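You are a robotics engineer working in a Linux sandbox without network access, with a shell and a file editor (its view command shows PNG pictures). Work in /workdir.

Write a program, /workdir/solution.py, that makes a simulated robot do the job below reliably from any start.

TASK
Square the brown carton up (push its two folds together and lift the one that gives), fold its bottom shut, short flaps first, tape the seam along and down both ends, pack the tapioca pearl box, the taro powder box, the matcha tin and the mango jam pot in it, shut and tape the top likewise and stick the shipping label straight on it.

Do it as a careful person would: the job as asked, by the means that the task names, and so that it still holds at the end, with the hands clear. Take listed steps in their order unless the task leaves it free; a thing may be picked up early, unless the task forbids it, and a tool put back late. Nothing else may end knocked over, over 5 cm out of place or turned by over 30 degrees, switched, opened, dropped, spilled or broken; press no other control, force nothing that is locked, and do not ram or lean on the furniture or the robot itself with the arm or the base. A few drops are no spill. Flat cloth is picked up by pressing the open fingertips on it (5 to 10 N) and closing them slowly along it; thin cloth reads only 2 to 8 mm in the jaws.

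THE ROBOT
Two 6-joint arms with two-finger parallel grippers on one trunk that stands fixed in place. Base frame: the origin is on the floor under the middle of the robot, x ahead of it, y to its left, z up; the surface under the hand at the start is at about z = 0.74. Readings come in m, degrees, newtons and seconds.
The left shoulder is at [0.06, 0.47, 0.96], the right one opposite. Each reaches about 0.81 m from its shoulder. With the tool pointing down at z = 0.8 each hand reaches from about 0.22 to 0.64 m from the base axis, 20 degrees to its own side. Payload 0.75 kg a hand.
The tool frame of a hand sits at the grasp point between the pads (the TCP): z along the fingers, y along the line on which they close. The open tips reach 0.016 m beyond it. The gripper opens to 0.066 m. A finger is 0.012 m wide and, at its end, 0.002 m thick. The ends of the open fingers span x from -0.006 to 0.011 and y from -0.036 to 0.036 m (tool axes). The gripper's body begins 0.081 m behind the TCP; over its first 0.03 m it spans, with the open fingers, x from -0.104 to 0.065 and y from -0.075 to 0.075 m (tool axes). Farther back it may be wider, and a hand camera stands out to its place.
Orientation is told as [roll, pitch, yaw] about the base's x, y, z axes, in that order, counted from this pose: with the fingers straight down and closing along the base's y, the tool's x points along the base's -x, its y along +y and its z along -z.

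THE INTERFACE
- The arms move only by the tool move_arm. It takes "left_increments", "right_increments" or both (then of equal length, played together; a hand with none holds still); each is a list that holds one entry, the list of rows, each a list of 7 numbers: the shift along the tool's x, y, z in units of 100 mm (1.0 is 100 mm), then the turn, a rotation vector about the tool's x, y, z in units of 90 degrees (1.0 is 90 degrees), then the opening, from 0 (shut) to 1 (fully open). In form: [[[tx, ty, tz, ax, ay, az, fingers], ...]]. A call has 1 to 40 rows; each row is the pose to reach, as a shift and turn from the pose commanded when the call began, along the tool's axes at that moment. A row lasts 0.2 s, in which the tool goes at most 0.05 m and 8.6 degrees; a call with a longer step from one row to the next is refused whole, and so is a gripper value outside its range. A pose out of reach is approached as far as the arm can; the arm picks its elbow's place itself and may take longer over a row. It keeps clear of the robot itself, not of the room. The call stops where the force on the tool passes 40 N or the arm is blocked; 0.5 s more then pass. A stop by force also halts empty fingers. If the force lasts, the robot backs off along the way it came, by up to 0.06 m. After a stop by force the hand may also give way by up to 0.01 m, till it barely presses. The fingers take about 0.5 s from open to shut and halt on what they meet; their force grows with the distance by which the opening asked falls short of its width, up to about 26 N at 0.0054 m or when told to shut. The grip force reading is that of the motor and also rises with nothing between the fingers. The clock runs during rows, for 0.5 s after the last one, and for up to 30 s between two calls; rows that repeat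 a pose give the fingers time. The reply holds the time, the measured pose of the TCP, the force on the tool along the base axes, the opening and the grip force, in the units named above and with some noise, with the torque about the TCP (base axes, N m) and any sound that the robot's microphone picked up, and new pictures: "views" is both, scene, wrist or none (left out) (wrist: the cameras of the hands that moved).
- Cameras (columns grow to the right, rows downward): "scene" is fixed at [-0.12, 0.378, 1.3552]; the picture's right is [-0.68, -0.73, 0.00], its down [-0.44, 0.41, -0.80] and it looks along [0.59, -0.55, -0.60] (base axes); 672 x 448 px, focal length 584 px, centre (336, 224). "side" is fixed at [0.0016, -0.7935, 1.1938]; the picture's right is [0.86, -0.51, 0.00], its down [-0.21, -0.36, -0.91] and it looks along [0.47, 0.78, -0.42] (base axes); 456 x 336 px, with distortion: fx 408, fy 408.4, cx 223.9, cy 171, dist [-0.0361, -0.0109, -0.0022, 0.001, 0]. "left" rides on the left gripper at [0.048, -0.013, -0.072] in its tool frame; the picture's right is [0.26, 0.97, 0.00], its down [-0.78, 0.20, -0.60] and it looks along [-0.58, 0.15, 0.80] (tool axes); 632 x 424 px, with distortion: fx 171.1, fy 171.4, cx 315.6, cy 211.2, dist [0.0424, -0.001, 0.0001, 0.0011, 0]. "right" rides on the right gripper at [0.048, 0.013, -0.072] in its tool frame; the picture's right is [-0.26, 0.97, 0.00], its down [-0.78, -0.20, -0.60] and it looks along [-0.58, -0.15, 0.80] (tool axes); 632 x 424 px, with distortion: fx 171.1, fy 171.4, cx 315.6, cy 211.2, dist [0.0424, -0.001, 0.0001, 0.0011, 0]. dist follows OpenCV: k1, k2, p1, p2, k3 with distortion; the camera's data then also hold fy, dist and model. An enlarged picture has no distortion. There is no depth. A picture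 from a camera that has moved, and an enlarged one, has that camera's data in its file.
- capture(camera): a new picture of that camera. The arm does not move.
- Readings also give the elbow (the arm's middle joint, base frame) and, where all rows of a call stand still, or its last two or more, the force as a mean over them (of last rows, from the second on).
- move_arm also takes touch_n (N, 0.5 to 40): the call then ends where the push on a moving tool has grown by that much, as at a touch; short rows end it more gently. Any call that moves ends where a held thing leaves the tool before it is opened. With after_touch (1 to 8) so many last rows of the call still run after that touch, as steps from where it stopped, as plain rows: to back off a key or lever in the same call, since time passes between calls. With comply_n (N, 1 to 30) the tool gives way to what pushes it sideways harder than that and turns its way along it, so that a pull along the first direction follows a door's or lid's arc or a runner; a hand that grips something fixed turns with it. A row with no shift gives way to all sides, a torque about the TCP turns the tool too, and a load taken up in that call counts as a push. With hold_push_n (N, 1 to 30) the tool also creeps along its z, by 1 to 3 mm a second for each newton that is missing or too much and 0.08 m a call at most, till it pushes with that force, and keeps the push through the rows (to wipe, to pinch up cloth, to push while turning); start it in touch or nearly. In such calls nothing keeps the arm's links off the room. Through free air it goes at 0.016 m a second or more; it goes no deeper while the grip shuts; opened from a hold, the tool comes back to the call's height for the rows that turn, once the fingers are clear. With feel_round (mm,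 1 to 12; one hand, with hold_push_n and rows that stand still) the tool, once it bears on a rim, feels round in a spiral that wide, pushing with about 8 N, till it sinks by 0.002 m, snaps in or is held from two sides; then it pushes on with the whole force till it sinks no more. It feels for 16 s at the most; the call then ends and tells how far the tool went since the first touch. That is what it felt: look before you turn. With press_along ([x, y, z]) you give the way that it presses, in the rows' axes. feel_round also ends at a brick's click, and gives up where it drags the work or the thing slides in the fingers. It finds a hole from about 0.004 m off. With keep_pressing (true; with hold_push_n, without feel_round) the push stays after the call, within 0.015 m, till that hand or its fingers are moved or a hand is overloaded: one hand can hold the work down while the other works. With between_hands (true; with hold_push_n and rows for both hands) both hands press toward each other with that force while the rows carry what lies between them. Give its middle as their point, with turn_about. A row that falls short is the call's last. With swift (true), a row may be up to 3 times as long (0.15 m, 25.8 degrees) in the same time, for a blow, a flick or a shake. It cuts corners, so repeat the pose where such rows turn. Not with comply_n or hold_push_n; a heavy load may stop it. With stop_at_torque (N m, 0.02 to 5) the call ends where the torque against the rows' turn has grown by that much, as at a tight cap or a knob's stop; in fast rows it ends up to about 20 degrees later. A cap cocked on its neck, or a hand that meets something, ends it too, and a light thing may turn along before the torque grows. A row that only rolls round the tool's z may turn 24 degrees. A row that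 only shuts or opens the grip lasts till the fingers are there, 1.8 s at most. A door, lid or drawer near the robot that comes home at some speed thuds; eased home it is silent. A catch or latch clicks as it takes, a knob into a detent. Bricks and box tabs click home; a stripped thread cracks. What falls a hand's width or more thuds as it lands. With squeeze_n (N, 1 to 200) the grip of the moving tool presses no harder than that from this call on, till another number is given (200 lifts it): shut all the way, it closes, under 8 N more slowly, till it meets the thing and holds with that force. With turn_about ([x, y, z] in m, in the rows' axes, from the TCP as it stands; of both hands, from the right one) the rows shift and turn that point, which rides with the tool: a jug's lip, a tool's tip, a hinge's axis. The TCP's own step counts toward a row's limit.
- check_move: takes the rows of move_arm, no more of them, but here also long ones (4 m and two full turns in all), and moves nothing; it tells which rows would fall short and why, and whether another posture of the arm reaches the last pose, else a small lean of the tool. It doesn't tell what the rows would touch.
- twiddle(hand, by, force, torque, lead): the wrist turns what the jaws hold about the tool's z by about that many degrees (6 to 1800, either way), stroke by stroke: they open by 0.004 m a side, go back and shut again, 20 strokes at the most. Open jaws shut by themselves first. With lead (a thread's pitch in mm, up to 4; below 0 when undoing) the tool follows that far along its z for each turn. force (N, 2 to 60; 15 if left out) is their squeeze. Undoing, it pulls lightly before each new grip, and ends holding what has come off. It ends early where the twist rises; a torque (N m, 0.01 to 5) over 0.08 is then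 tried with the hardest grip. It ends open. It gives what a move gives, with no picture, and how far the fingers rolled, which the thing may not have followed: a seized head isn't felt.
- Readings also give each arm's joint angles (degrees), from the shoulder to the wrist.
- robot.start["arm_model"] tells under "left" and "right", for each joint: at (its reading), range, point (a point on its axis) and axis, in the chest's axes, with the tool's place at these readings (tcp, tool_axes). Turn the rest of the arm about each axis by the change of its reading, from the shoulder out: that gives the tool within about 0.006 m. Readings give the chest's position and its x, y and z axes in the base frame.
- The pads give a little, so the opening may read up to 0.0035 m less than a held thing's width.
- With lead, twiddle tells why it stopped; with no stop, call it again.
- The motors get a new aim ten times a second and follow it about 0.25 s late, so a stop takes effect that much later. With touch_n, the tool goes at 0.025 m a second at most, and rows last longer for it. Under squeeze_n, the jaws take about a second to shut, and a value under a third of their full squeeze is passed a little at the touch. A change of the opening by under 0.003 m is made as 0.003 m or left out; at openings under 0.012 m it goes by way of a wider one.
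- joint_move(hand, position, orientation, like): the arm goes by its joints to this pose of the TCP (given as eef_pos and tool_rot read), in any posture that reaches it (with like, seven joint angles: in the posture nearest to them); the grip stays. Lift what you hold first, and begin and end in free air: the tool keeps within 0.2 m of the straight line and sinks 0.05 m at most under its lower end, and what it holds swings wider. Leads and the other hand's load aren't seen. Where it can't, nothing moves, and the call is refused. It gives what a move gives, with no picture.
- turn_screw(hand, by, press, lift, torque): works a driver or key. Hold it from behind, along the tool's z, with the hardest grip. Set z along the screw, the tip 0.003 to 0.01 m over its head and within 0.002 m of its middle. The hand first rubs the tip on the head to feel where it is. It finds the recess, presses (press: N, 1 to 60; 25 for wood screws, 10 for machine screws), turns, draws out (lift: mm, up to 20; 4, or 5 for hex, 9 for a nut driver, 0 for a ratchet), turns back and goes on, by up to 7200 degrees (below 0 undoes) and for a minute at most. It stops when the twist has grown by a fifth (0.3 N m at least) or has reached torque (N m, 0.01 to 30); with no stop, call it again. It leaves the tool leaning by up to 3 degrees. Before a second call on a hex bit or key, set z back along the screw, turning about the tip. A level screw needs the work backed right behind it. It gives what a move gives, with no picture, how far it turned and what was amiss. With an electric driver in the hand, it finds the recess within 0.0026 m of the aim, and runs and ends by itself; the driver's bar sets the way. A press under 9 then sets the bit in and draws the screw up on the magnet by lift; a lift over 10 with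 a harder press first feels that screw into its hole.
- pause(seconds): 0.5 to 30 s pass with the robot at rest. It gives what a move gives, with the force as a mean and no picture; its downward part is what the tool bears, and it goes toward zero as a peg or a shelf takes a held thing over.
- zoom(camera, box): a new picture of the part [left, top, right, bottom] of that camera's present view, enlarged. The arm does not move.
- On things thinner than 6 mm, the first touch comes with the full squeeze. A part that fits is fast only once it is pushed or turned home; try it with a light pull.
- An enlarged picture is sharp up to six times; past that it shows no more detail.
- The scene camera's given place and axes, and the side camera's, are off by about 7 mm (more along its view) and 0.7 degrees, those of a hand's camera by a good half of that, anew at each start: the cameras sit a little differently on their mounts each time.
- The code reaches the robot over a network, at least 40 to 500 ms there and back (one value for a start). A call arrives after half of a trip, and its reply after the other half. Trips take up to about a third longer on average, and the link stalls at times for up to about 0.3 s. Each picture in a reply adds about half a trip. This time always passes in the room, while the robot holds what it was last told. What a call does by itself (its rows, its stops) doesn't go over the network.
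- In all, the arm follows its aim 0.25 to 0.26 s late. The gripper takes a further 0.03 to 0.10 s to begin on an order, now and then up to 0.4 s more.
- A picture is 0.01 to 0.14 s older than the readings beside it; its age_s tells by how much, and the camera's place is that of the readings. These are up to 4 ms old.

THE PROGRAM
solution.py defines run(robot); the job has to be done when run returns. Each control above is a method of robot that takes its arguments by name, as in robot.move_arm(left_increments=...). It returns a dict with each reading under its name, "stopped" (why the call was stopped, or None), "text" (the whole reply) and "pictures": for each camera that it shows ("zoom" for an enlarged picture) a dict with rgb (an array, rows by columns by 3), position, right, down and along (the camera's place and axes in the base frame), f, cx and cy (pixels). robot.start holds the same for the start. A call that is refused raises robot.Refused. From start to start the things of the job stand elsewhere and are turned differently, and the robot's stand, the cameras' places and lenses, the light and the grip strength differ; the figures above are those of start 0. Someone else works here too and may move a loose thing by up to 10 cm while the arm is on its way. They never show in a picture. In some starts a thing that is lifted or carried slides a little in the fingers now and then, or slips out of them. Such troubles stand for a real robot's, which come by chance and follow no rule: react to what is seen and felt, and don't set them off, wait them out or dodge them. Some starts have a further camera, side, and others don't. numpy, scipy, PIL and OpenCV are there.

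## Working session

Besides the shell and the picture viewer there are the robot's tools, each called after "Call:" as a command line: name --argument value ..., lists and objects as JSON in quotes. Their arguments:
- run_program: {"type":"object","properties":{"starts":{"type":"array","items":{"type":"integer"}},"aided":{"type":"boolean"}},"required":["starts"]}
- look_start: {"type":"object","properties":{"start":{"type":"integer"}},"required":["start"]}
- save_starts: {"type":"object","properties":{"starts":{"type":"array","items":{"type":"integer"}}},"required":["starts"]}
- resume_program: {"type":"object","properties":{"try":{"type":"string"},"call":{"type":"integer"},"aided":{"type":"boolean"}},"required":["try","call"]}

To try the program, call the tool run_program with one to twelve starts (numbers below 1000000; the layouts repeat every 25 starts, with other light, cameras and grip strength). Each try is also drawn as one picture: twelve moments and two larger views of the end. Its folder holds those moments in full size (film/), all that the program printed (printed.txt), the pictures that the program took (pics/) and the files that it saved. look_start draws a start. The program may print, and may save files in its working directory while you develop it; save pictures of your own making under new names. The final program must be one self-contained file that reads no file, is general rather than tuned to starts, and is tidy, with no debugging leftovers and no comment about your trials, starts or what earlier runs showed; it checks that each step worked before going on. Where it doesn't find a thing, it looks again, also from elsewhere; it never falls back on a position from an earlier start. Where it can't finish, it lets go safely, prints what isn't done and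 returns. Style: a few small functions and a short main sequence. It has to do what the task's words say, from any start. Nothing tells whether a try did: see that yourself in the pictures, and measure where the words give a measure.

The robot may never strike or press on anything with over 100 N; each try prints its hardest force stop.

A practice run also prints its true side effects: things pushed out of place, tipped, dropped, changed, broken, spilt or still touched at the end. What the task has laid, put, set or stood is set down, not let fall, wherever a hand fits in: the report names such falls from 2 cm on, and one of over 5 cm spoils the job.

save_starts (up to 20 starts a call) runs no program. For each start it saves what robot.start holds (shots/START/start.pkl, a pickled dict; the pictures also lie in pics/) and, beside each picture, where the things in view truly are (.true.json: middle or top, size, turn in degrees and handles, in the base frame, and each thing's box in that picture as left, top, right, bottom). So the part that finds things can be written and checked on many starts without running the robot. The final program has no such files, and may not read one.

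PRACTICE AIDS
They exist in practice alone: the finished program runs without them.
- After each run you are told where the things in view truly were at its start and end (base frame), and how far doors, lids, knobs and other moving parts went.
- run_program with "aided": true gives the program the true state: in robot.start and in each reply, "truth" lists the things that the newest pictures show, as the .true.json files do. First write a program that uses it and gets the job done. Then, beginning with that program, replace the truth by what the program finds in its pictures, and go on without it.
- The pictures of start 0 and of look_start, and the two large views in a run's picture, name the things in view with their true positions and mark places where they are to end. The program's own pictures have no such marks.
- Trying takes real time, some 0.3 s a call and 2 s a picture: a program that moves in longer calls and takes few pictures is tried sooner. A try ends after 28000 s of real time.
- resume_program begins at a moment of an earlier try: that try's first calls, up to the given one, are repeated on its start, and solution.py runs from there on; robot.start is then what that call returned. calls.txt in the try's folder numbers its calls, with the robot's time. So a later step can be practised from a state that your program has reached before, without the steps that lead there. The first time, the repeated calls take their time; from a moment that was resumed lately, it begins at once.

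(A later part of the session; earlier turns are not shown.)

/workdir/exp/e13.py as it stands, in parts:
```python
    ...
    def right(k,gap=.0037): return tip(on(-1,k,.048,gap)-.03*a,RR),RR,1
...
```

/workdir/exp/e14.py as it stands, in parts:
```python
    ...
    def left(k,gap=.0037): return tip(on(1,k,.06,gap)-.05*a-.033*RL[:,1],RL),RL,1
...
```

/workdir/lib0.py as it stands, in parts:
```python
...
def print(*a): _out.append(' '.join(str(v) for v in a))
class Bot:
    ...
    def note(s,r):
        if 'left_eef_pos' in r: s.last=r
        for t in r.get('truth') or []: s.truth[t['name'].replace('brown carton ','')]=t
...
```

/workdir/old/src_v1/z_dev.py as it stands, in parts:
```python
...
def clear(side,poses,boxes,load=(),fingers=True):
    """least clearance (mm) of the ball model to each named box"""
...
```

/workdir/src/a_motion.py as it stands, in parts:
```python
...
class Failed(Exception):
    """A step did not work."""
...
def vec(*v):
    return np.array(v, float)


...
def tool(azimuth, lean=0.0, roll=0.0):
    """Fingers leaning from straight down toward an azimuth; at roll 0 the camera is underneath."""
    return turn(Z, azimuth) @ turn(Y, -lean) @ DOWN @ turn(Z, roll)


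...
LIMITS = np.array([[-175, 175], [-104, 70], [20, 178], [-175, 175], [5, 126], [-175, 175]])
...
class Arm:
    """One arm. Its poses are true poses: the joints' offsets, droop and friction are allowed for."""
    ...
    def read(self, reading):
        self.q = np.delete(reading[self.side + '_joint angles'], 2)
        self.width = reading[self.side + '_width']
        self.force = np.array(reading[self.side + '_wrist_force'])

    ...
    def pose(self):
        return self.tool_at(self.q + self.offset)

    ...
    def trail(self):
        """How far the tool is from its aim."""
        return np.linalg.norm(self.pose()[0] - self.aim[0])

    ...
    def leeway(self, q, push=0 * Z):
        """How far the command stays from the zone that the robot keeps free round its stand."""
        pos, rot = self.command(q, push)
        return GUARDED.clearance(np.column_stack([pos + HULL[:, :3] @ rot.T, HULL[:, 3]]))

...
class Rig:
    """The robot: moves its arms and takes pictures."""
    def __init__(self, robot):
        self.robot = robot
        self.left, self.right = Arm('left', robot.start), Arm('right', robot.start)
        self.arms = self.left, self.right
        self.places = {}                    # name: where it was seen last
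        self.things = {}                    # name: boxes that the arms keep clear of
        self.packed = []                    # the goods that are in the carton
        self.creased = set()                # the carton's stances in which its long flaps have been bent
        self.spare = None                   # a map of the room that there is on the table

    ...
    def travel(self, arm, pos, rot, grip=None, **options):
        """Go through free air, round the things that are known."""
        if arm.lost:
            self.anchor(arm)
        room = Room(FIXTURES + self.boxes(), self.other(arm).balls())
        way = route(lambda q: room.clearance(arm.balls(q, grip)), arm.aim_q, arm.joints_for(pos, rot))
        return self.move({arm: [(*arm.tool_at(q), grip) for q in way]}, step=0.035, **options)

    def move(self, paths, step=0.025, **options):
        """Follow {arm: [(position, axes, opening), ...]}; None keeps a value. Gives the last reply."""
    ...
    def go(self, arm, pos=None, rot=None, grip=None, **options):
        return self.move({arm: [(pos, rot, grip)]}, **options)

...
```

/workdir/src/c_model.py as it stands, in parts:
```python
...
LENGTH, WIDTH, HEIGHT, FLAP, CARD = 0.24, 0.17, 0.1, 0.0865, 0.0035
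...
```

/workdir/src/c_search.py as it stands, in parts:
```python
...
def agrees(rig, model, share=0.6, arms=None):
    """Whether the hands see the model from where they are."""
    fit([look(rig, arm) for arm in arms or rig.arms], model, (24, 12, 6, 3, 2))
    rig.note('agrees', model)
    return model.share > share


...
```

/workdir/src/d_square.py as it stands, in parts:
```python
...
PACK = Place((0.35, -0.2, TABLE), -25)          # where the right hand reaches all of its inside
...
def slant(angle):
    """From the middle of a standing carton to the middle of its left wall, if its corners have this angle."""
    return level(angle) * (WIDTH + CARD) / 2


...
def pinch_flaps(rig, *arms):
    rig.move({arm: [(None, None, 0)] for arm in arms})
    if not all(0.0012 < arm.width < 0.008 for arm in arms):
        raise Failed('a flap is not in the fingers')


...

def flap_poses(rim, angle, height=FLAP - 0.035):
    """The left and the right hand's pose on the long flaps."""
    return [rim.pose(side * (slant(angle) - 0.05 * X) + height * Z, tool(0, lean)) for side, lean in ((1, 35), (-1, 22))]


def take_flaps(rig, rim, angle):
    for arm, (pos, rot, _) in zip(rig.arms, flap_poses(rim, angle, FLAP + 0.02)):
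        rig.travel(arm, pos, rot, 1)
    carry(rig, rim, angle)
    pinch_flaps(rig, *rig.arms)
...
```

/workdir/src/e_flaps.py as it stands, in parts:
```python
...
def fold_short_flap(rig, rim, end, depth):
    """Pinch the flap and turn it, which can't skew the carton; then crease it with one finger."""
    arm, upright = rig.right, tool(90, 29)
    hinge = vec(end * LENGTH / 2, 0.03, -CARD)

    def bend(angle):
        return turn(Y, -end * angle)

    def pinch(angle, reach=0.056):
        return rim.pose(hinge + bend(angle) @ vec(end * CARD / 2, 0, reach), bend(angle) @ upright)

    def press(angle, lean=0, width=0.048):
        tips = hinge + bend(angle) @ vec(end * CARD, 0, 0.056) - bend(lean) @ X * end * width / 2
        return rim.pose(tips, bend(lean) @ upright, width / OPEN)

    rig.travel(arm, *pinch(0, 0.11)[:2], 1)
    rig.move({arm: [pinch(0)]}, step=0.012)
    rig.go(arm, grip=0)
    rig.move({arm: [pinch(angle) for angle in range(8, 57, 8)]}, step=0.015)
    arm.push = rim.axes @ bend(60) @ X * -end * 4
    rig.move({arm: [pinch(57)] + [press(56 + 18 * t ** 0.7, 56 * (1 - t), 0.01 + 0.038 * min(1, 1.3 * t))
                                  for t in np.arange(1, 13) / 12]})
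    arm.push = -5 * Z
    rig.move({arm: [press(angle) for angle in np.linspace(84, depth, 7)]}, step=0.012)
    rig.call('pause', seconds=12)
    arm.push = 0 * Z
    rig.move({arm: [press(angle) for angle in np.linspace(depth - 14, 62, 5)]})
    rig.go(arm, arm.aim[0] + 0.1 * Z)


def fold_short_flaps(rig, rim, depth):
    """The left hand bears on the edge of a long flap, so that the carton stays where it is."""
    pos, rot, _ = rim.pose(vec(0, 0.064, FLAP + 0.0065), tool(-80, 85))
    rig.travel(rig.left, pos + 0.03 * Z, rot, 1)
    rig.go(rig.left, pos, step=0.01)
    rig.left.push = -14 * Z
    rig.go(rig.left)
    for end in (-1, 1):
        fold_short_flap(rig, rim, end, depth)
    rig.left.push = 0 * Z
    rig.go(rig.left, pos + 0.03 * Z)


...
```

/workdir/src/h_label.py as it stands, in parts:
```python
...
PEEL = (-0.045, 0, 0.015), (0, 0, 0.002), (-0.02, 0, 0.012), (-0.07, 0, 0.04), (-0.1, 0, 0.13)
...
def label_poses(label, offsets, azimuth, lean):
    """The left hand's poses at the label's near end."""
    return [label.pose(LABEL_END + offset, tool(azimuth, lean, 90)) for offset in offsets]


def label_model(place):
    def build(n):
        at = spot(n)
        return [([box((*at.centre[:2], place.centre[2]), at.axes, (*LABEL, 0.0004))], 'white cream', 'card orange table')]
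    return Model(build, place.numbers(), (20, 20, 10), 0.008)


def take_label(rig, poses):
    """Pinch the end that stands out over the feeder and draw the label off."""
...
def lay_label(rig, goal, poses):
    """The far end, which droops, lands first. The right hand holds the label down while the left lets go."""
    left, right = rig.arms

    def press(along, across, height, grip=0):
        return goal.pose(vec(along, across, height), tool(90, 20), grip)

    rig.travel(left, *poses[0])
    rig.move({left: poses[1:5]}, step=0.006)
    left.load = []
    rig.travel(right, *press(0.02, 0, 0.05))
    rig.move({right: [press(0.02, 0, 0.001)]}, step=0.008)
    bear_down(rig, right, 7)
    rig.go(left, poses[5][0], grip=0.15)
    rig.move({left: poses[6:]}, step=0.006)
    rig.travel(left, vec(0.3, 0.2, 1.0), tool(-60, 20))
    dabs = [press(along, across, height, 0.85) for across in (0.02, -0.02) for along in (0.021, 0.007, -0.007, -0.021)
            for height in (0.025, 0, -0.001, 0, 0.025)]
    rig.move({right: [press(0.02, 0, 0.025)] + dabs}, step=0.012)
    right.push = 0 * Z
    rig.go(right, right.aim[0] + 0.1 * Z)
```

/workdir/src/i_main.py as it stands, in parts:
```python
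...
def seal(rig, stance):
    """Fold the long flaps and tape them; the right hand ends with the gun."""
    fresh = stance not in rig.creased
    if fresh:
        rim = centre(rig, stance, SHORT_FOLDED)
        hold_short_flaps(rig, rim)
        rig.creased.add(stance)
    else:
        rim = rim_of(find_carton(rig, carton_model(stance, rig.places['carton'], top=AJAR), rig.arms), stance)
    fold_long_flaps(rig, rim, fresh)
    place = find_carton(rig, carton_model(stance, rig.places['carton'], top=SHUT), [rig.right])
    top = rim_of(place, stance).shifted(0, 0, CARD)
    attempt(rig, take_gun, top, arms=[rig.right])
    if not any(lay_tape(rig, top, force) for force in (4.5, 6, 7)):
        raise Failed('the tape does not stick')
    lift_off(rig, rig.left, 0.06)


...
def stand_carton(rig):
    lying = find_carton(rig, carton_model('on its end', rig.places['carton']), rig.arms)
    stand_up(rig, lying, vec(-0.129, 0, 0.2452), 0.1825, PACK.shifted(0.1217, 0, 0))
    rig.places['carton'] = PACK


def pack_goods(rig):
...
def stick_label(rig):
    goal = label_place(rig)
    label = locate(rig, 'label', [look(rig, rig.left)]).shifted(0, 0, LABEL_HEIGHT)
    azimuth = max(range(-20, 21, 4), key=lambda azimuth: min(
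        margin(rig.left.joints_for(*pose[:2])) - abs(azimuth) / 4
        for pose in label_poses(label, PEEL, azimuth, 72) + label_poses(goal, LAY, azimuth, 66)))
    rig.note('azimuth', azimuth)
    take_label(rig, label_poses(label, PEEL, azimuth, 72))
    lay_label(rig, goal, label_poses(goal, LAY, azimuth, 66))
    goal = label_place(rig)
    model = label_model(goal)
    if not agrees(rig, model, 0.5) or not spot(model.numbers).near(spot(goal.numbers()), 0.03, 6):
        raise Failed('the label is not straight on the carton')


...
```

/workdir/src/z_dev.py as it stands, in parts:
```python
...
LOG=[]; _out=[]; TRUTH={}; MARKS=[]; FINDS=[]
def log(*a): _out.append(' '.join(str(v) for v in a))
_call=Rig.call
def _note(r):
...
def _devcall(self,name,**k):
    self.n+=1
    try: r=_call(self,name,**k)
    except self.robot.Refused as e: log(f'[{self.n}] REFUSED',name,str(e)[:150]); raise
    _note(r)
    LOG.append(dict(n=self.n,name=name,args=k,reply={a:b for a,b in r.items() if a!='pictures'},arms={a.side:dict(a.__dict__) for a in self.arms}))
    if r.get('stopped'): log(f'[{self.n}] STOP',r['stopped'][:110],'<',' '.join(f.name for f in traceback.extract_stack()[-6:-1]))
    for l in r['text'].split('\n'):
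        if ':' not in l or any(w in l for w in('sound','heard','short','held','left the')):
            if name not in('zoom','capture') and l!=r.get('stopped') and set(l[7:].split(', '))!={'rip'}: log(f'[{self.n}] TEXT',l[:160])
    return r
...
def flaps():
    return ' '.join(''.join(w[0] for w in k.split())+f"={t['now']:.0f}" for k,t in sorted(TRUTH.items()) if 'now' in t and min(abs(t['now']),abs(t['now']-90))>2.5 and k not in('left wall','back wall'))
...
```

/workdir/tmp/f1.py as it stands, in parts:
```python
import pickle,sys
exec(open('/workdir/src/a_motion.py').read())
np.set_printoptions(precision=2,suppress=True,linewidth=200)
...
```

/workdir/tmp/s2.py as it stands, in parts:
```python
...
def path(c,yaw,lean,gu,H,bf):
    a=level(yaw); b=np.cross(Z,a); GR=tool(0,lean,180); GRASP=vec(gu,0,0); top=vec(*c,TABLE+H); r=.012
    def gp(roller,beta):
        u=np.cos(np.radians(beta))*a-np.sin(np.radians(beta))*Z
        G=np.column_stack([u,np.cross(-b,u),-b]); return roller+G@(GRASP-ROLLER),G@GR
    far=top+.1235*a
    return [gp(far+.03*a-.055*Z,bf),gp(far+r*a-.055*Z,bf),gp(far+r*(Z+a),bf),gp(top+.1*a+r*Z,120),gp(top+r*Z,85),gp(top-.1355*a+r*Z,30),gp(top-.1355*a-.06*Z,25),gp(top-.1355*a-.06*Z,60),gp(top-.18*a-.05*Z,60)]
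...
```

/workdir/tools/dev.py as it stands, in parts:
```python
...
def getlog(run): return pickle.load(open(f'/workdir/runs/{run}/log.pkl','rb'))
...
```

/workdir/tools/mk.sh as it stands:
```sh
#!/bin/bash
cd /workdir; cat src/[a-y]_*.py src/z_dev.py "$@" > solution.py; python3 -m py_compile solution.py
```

View /workdir/tmp/m.png

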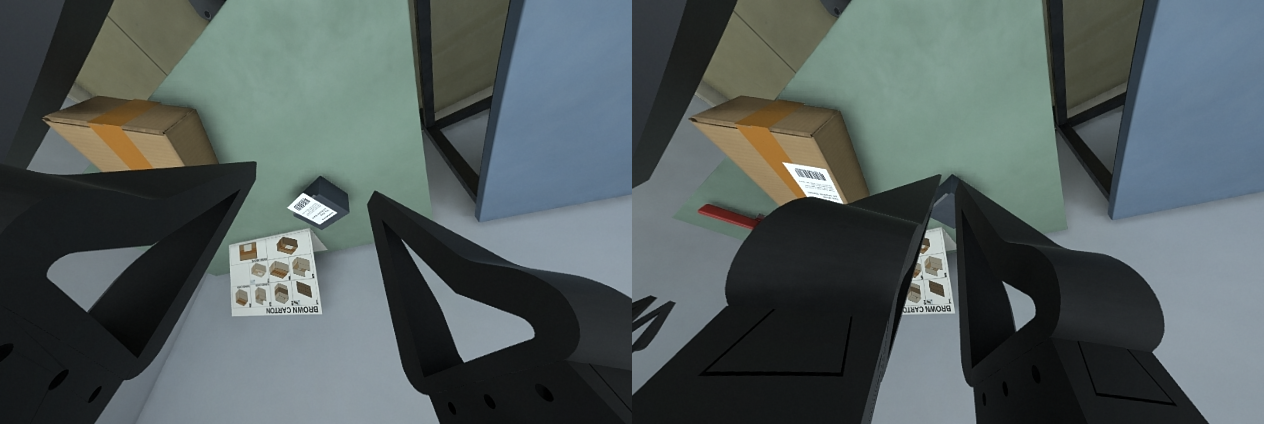

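```bash
cd /workdir && cp -r src old/src_v4 && python3 - <<'E'
import re
def sub(f,a,b,n=1):
    s=open(f).read(); assert s.count(a)>=1,(f,a); open(f,'w').write(s.replace(a,b) if n==0 else s.replace(a,b,n))
sub('src/d_square.py','''def flap_poses(rim, angle, height=FLAP - 0.035):
    """The left and the right hand's pose on the long flaps."""
    return [rim.pose(side * (slant(angle) - 0.05 * X) + height * Z, tool(0, lean)) for side, lean in ((1, 35), (-1, 22))]


def take_flaps(rig, rim, angle):
    for arm, (pos, rot, _) in zip(rig.arms, flap_poses(rim, angle, FLAP + 0.02)):
        rig.travel(arm, pos, rot, 1)
''','''def flap_poses(rim, angle):
    """The left and the right hand's pose on the long flaps."""
    return [rim.pose(side * (slant(angle) - 0.05 * X) + (FLAP - 0.035) * Z, tool(0, lean))
            for side, lean in ((1, 35), (-1, 22))]


def take_flaps(rig, rim, angle):
    for arm, (pos, rot, _) in zip(rig.arms, flap_poses(rim, angle)):
        rig.travel(arm, pos - 0.055 * rot[:, 2] / -rot[2, 2], rot, 1)
''')
sub('src/e_flaps.py','''    rig.go(arm, grip=0)
    rig.move({arm: [pinch(angle) for angle in range(8, 57, 8)]}, step=0.015)
''','''    if end in rig.bent:
        rig.go(arm, grip=0)
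    else:
        pinch_flaps(rig, arm)
    for angles in ((8, 16, 24), (32, 40, 48, 56)):
        rig.move({arm: [pinch(angle) for angle in angles]}, step=0.015)
        rig.note('trail', round(arm.trail() * 1e3, 1))
        if arm.trail() > 0.016:
            raise Failed('a short flap is caught')
        rig.bent.add(end)
''')
sub('src/e_flaps.py','''    """The left hand bears on the edge of a long flap, so that the carton stays where it is."""''','''    """The left hand bears on the edge of a long flap, so that the carton stays where it is. It draws that flap
    a little outward, out of the short flaps' way."""''')
sub('src/e_flaps.py','''    rig.left.push = -14 * Z
    rig.go(rig.left)
''','''    rig.left.push = -14 * Z
    rig.move({rig.left: [(pos, None, None), (pos + rim.axes @ Y * 0.006, None, None)]})
''')
sub('src/a_motion.py',"""        self.creased = set()                # the carton's stances in which its long flaps have been bent""","""        self.bent = set()                   # the upper flaps that have been bent: 'long', near (-1) and far (1)""")
sub('src/i_main.py',"fresh = stance not in rig.creased","fresh = 'long' not in rig.bent")
sub('src/i_main.py',"rig.creased.add(stance)","rig.bent.add('long')")
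sub('src/i_main.py',"""    rig.places['carton'] = PACK

""","""    rig.places['carton'], rig.bent = PACK, set()

""")
sub('src/h_label.py',"'white cream', 'card orange table')]","'white cream',\n                 'card orange slate black table')]")
sub('src/h_label.py',"rig.travel(left, vec(0.3, 0.2, 1.0), tool(-60, 20))","rig.travel(left, vec(0.3, 0.2, 1.0), tool(-60, 20), 1)")
sub('src/h_label.py',"rig.go(right, right.aim[0] + 0.1 * Z)","rig.go(right, right.aim[0] + 0.1 * Z, grip=1)")
sub('src/i_main.py',"""    take_label(rig, label_poses(label, PEEL, azimuth, 72))
""","""    agrees(rig, label_model(label), 0.6, [rig.right])
    take_label(rig, label_poses(label, PEEL, azimuth, 72))
    agrees(rig, label_model(label), 0.6, [rig.right])
    agrees(rig, label_model(label), 0.6)
""")
sub('src/z_dev.py',"""    LOG.append(dict(n=self.n,""","""    low=dict(LOW); LOW.clear()
    LOG.append(dict(low=low,site=[(f.name,f.lineno) for f in traceback.extract_stack()[-9:-1]],n=self.n,""")
sub('src/z_dev.py',"_call=Rig.call","""LOW={}; _adv=Arm.advance
def _advance(self,pos,rot):
    r=_adv(self,pos,rot); m=np.minimum(self.aim_q-LIMITS[:,0],LIMITS[:,1]-self.aim_q); lw=self.leeway(self.aim_q,self.push); o=LOW.get(self.side,(999,0,9))
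    LOW[self.side]=(*((m.min(),m.argmin()) if m.min()<o[0] else o[:2]),min(lw,o[2])); return r
Arm.advance=_advance
_call=Rig.call""")
E
cat > tools/low.py <<'E'
import sys; sys.path.insert(0,'/workdir/tools')
from dev import *
import os,collections
J=collections.defaultdict(list); L=collections.defaultdict(list)
for d in sorted(sum((glob.glob('/workdir/runs/'+p) for p in sys.argv[1:]),[])):
    run=os.path.basename(d)
    for e in getlog(run):
        s=[n for n,_ in e.get('site',[]) if n not in('move','go','attempt','steps','main','run','<module>','<genexpr>','_devcall')][-3:]
        for side,(m,j,lw) in e.get('low',{}).items():
            J[side[0],' '.join(s)].append((round(m),int(j),run[9:],e['n'])); L[side[0],' '.join(s)].append((round(lw*1e3),run[9:],e['n']))
for name,D,lim in(('margin',J,8),('leeway',L,8)):
    for k,v in sorted(D.items(),key=lambda kv:min(kv[1])):
        if min(v)[0]<lim: print(name,*k,*sorted(v)[:3],'n<',sum(x[0]<lim for x in v))
E
tools/mk.sh exp/all.py && echo ok
```

```text
ok
```

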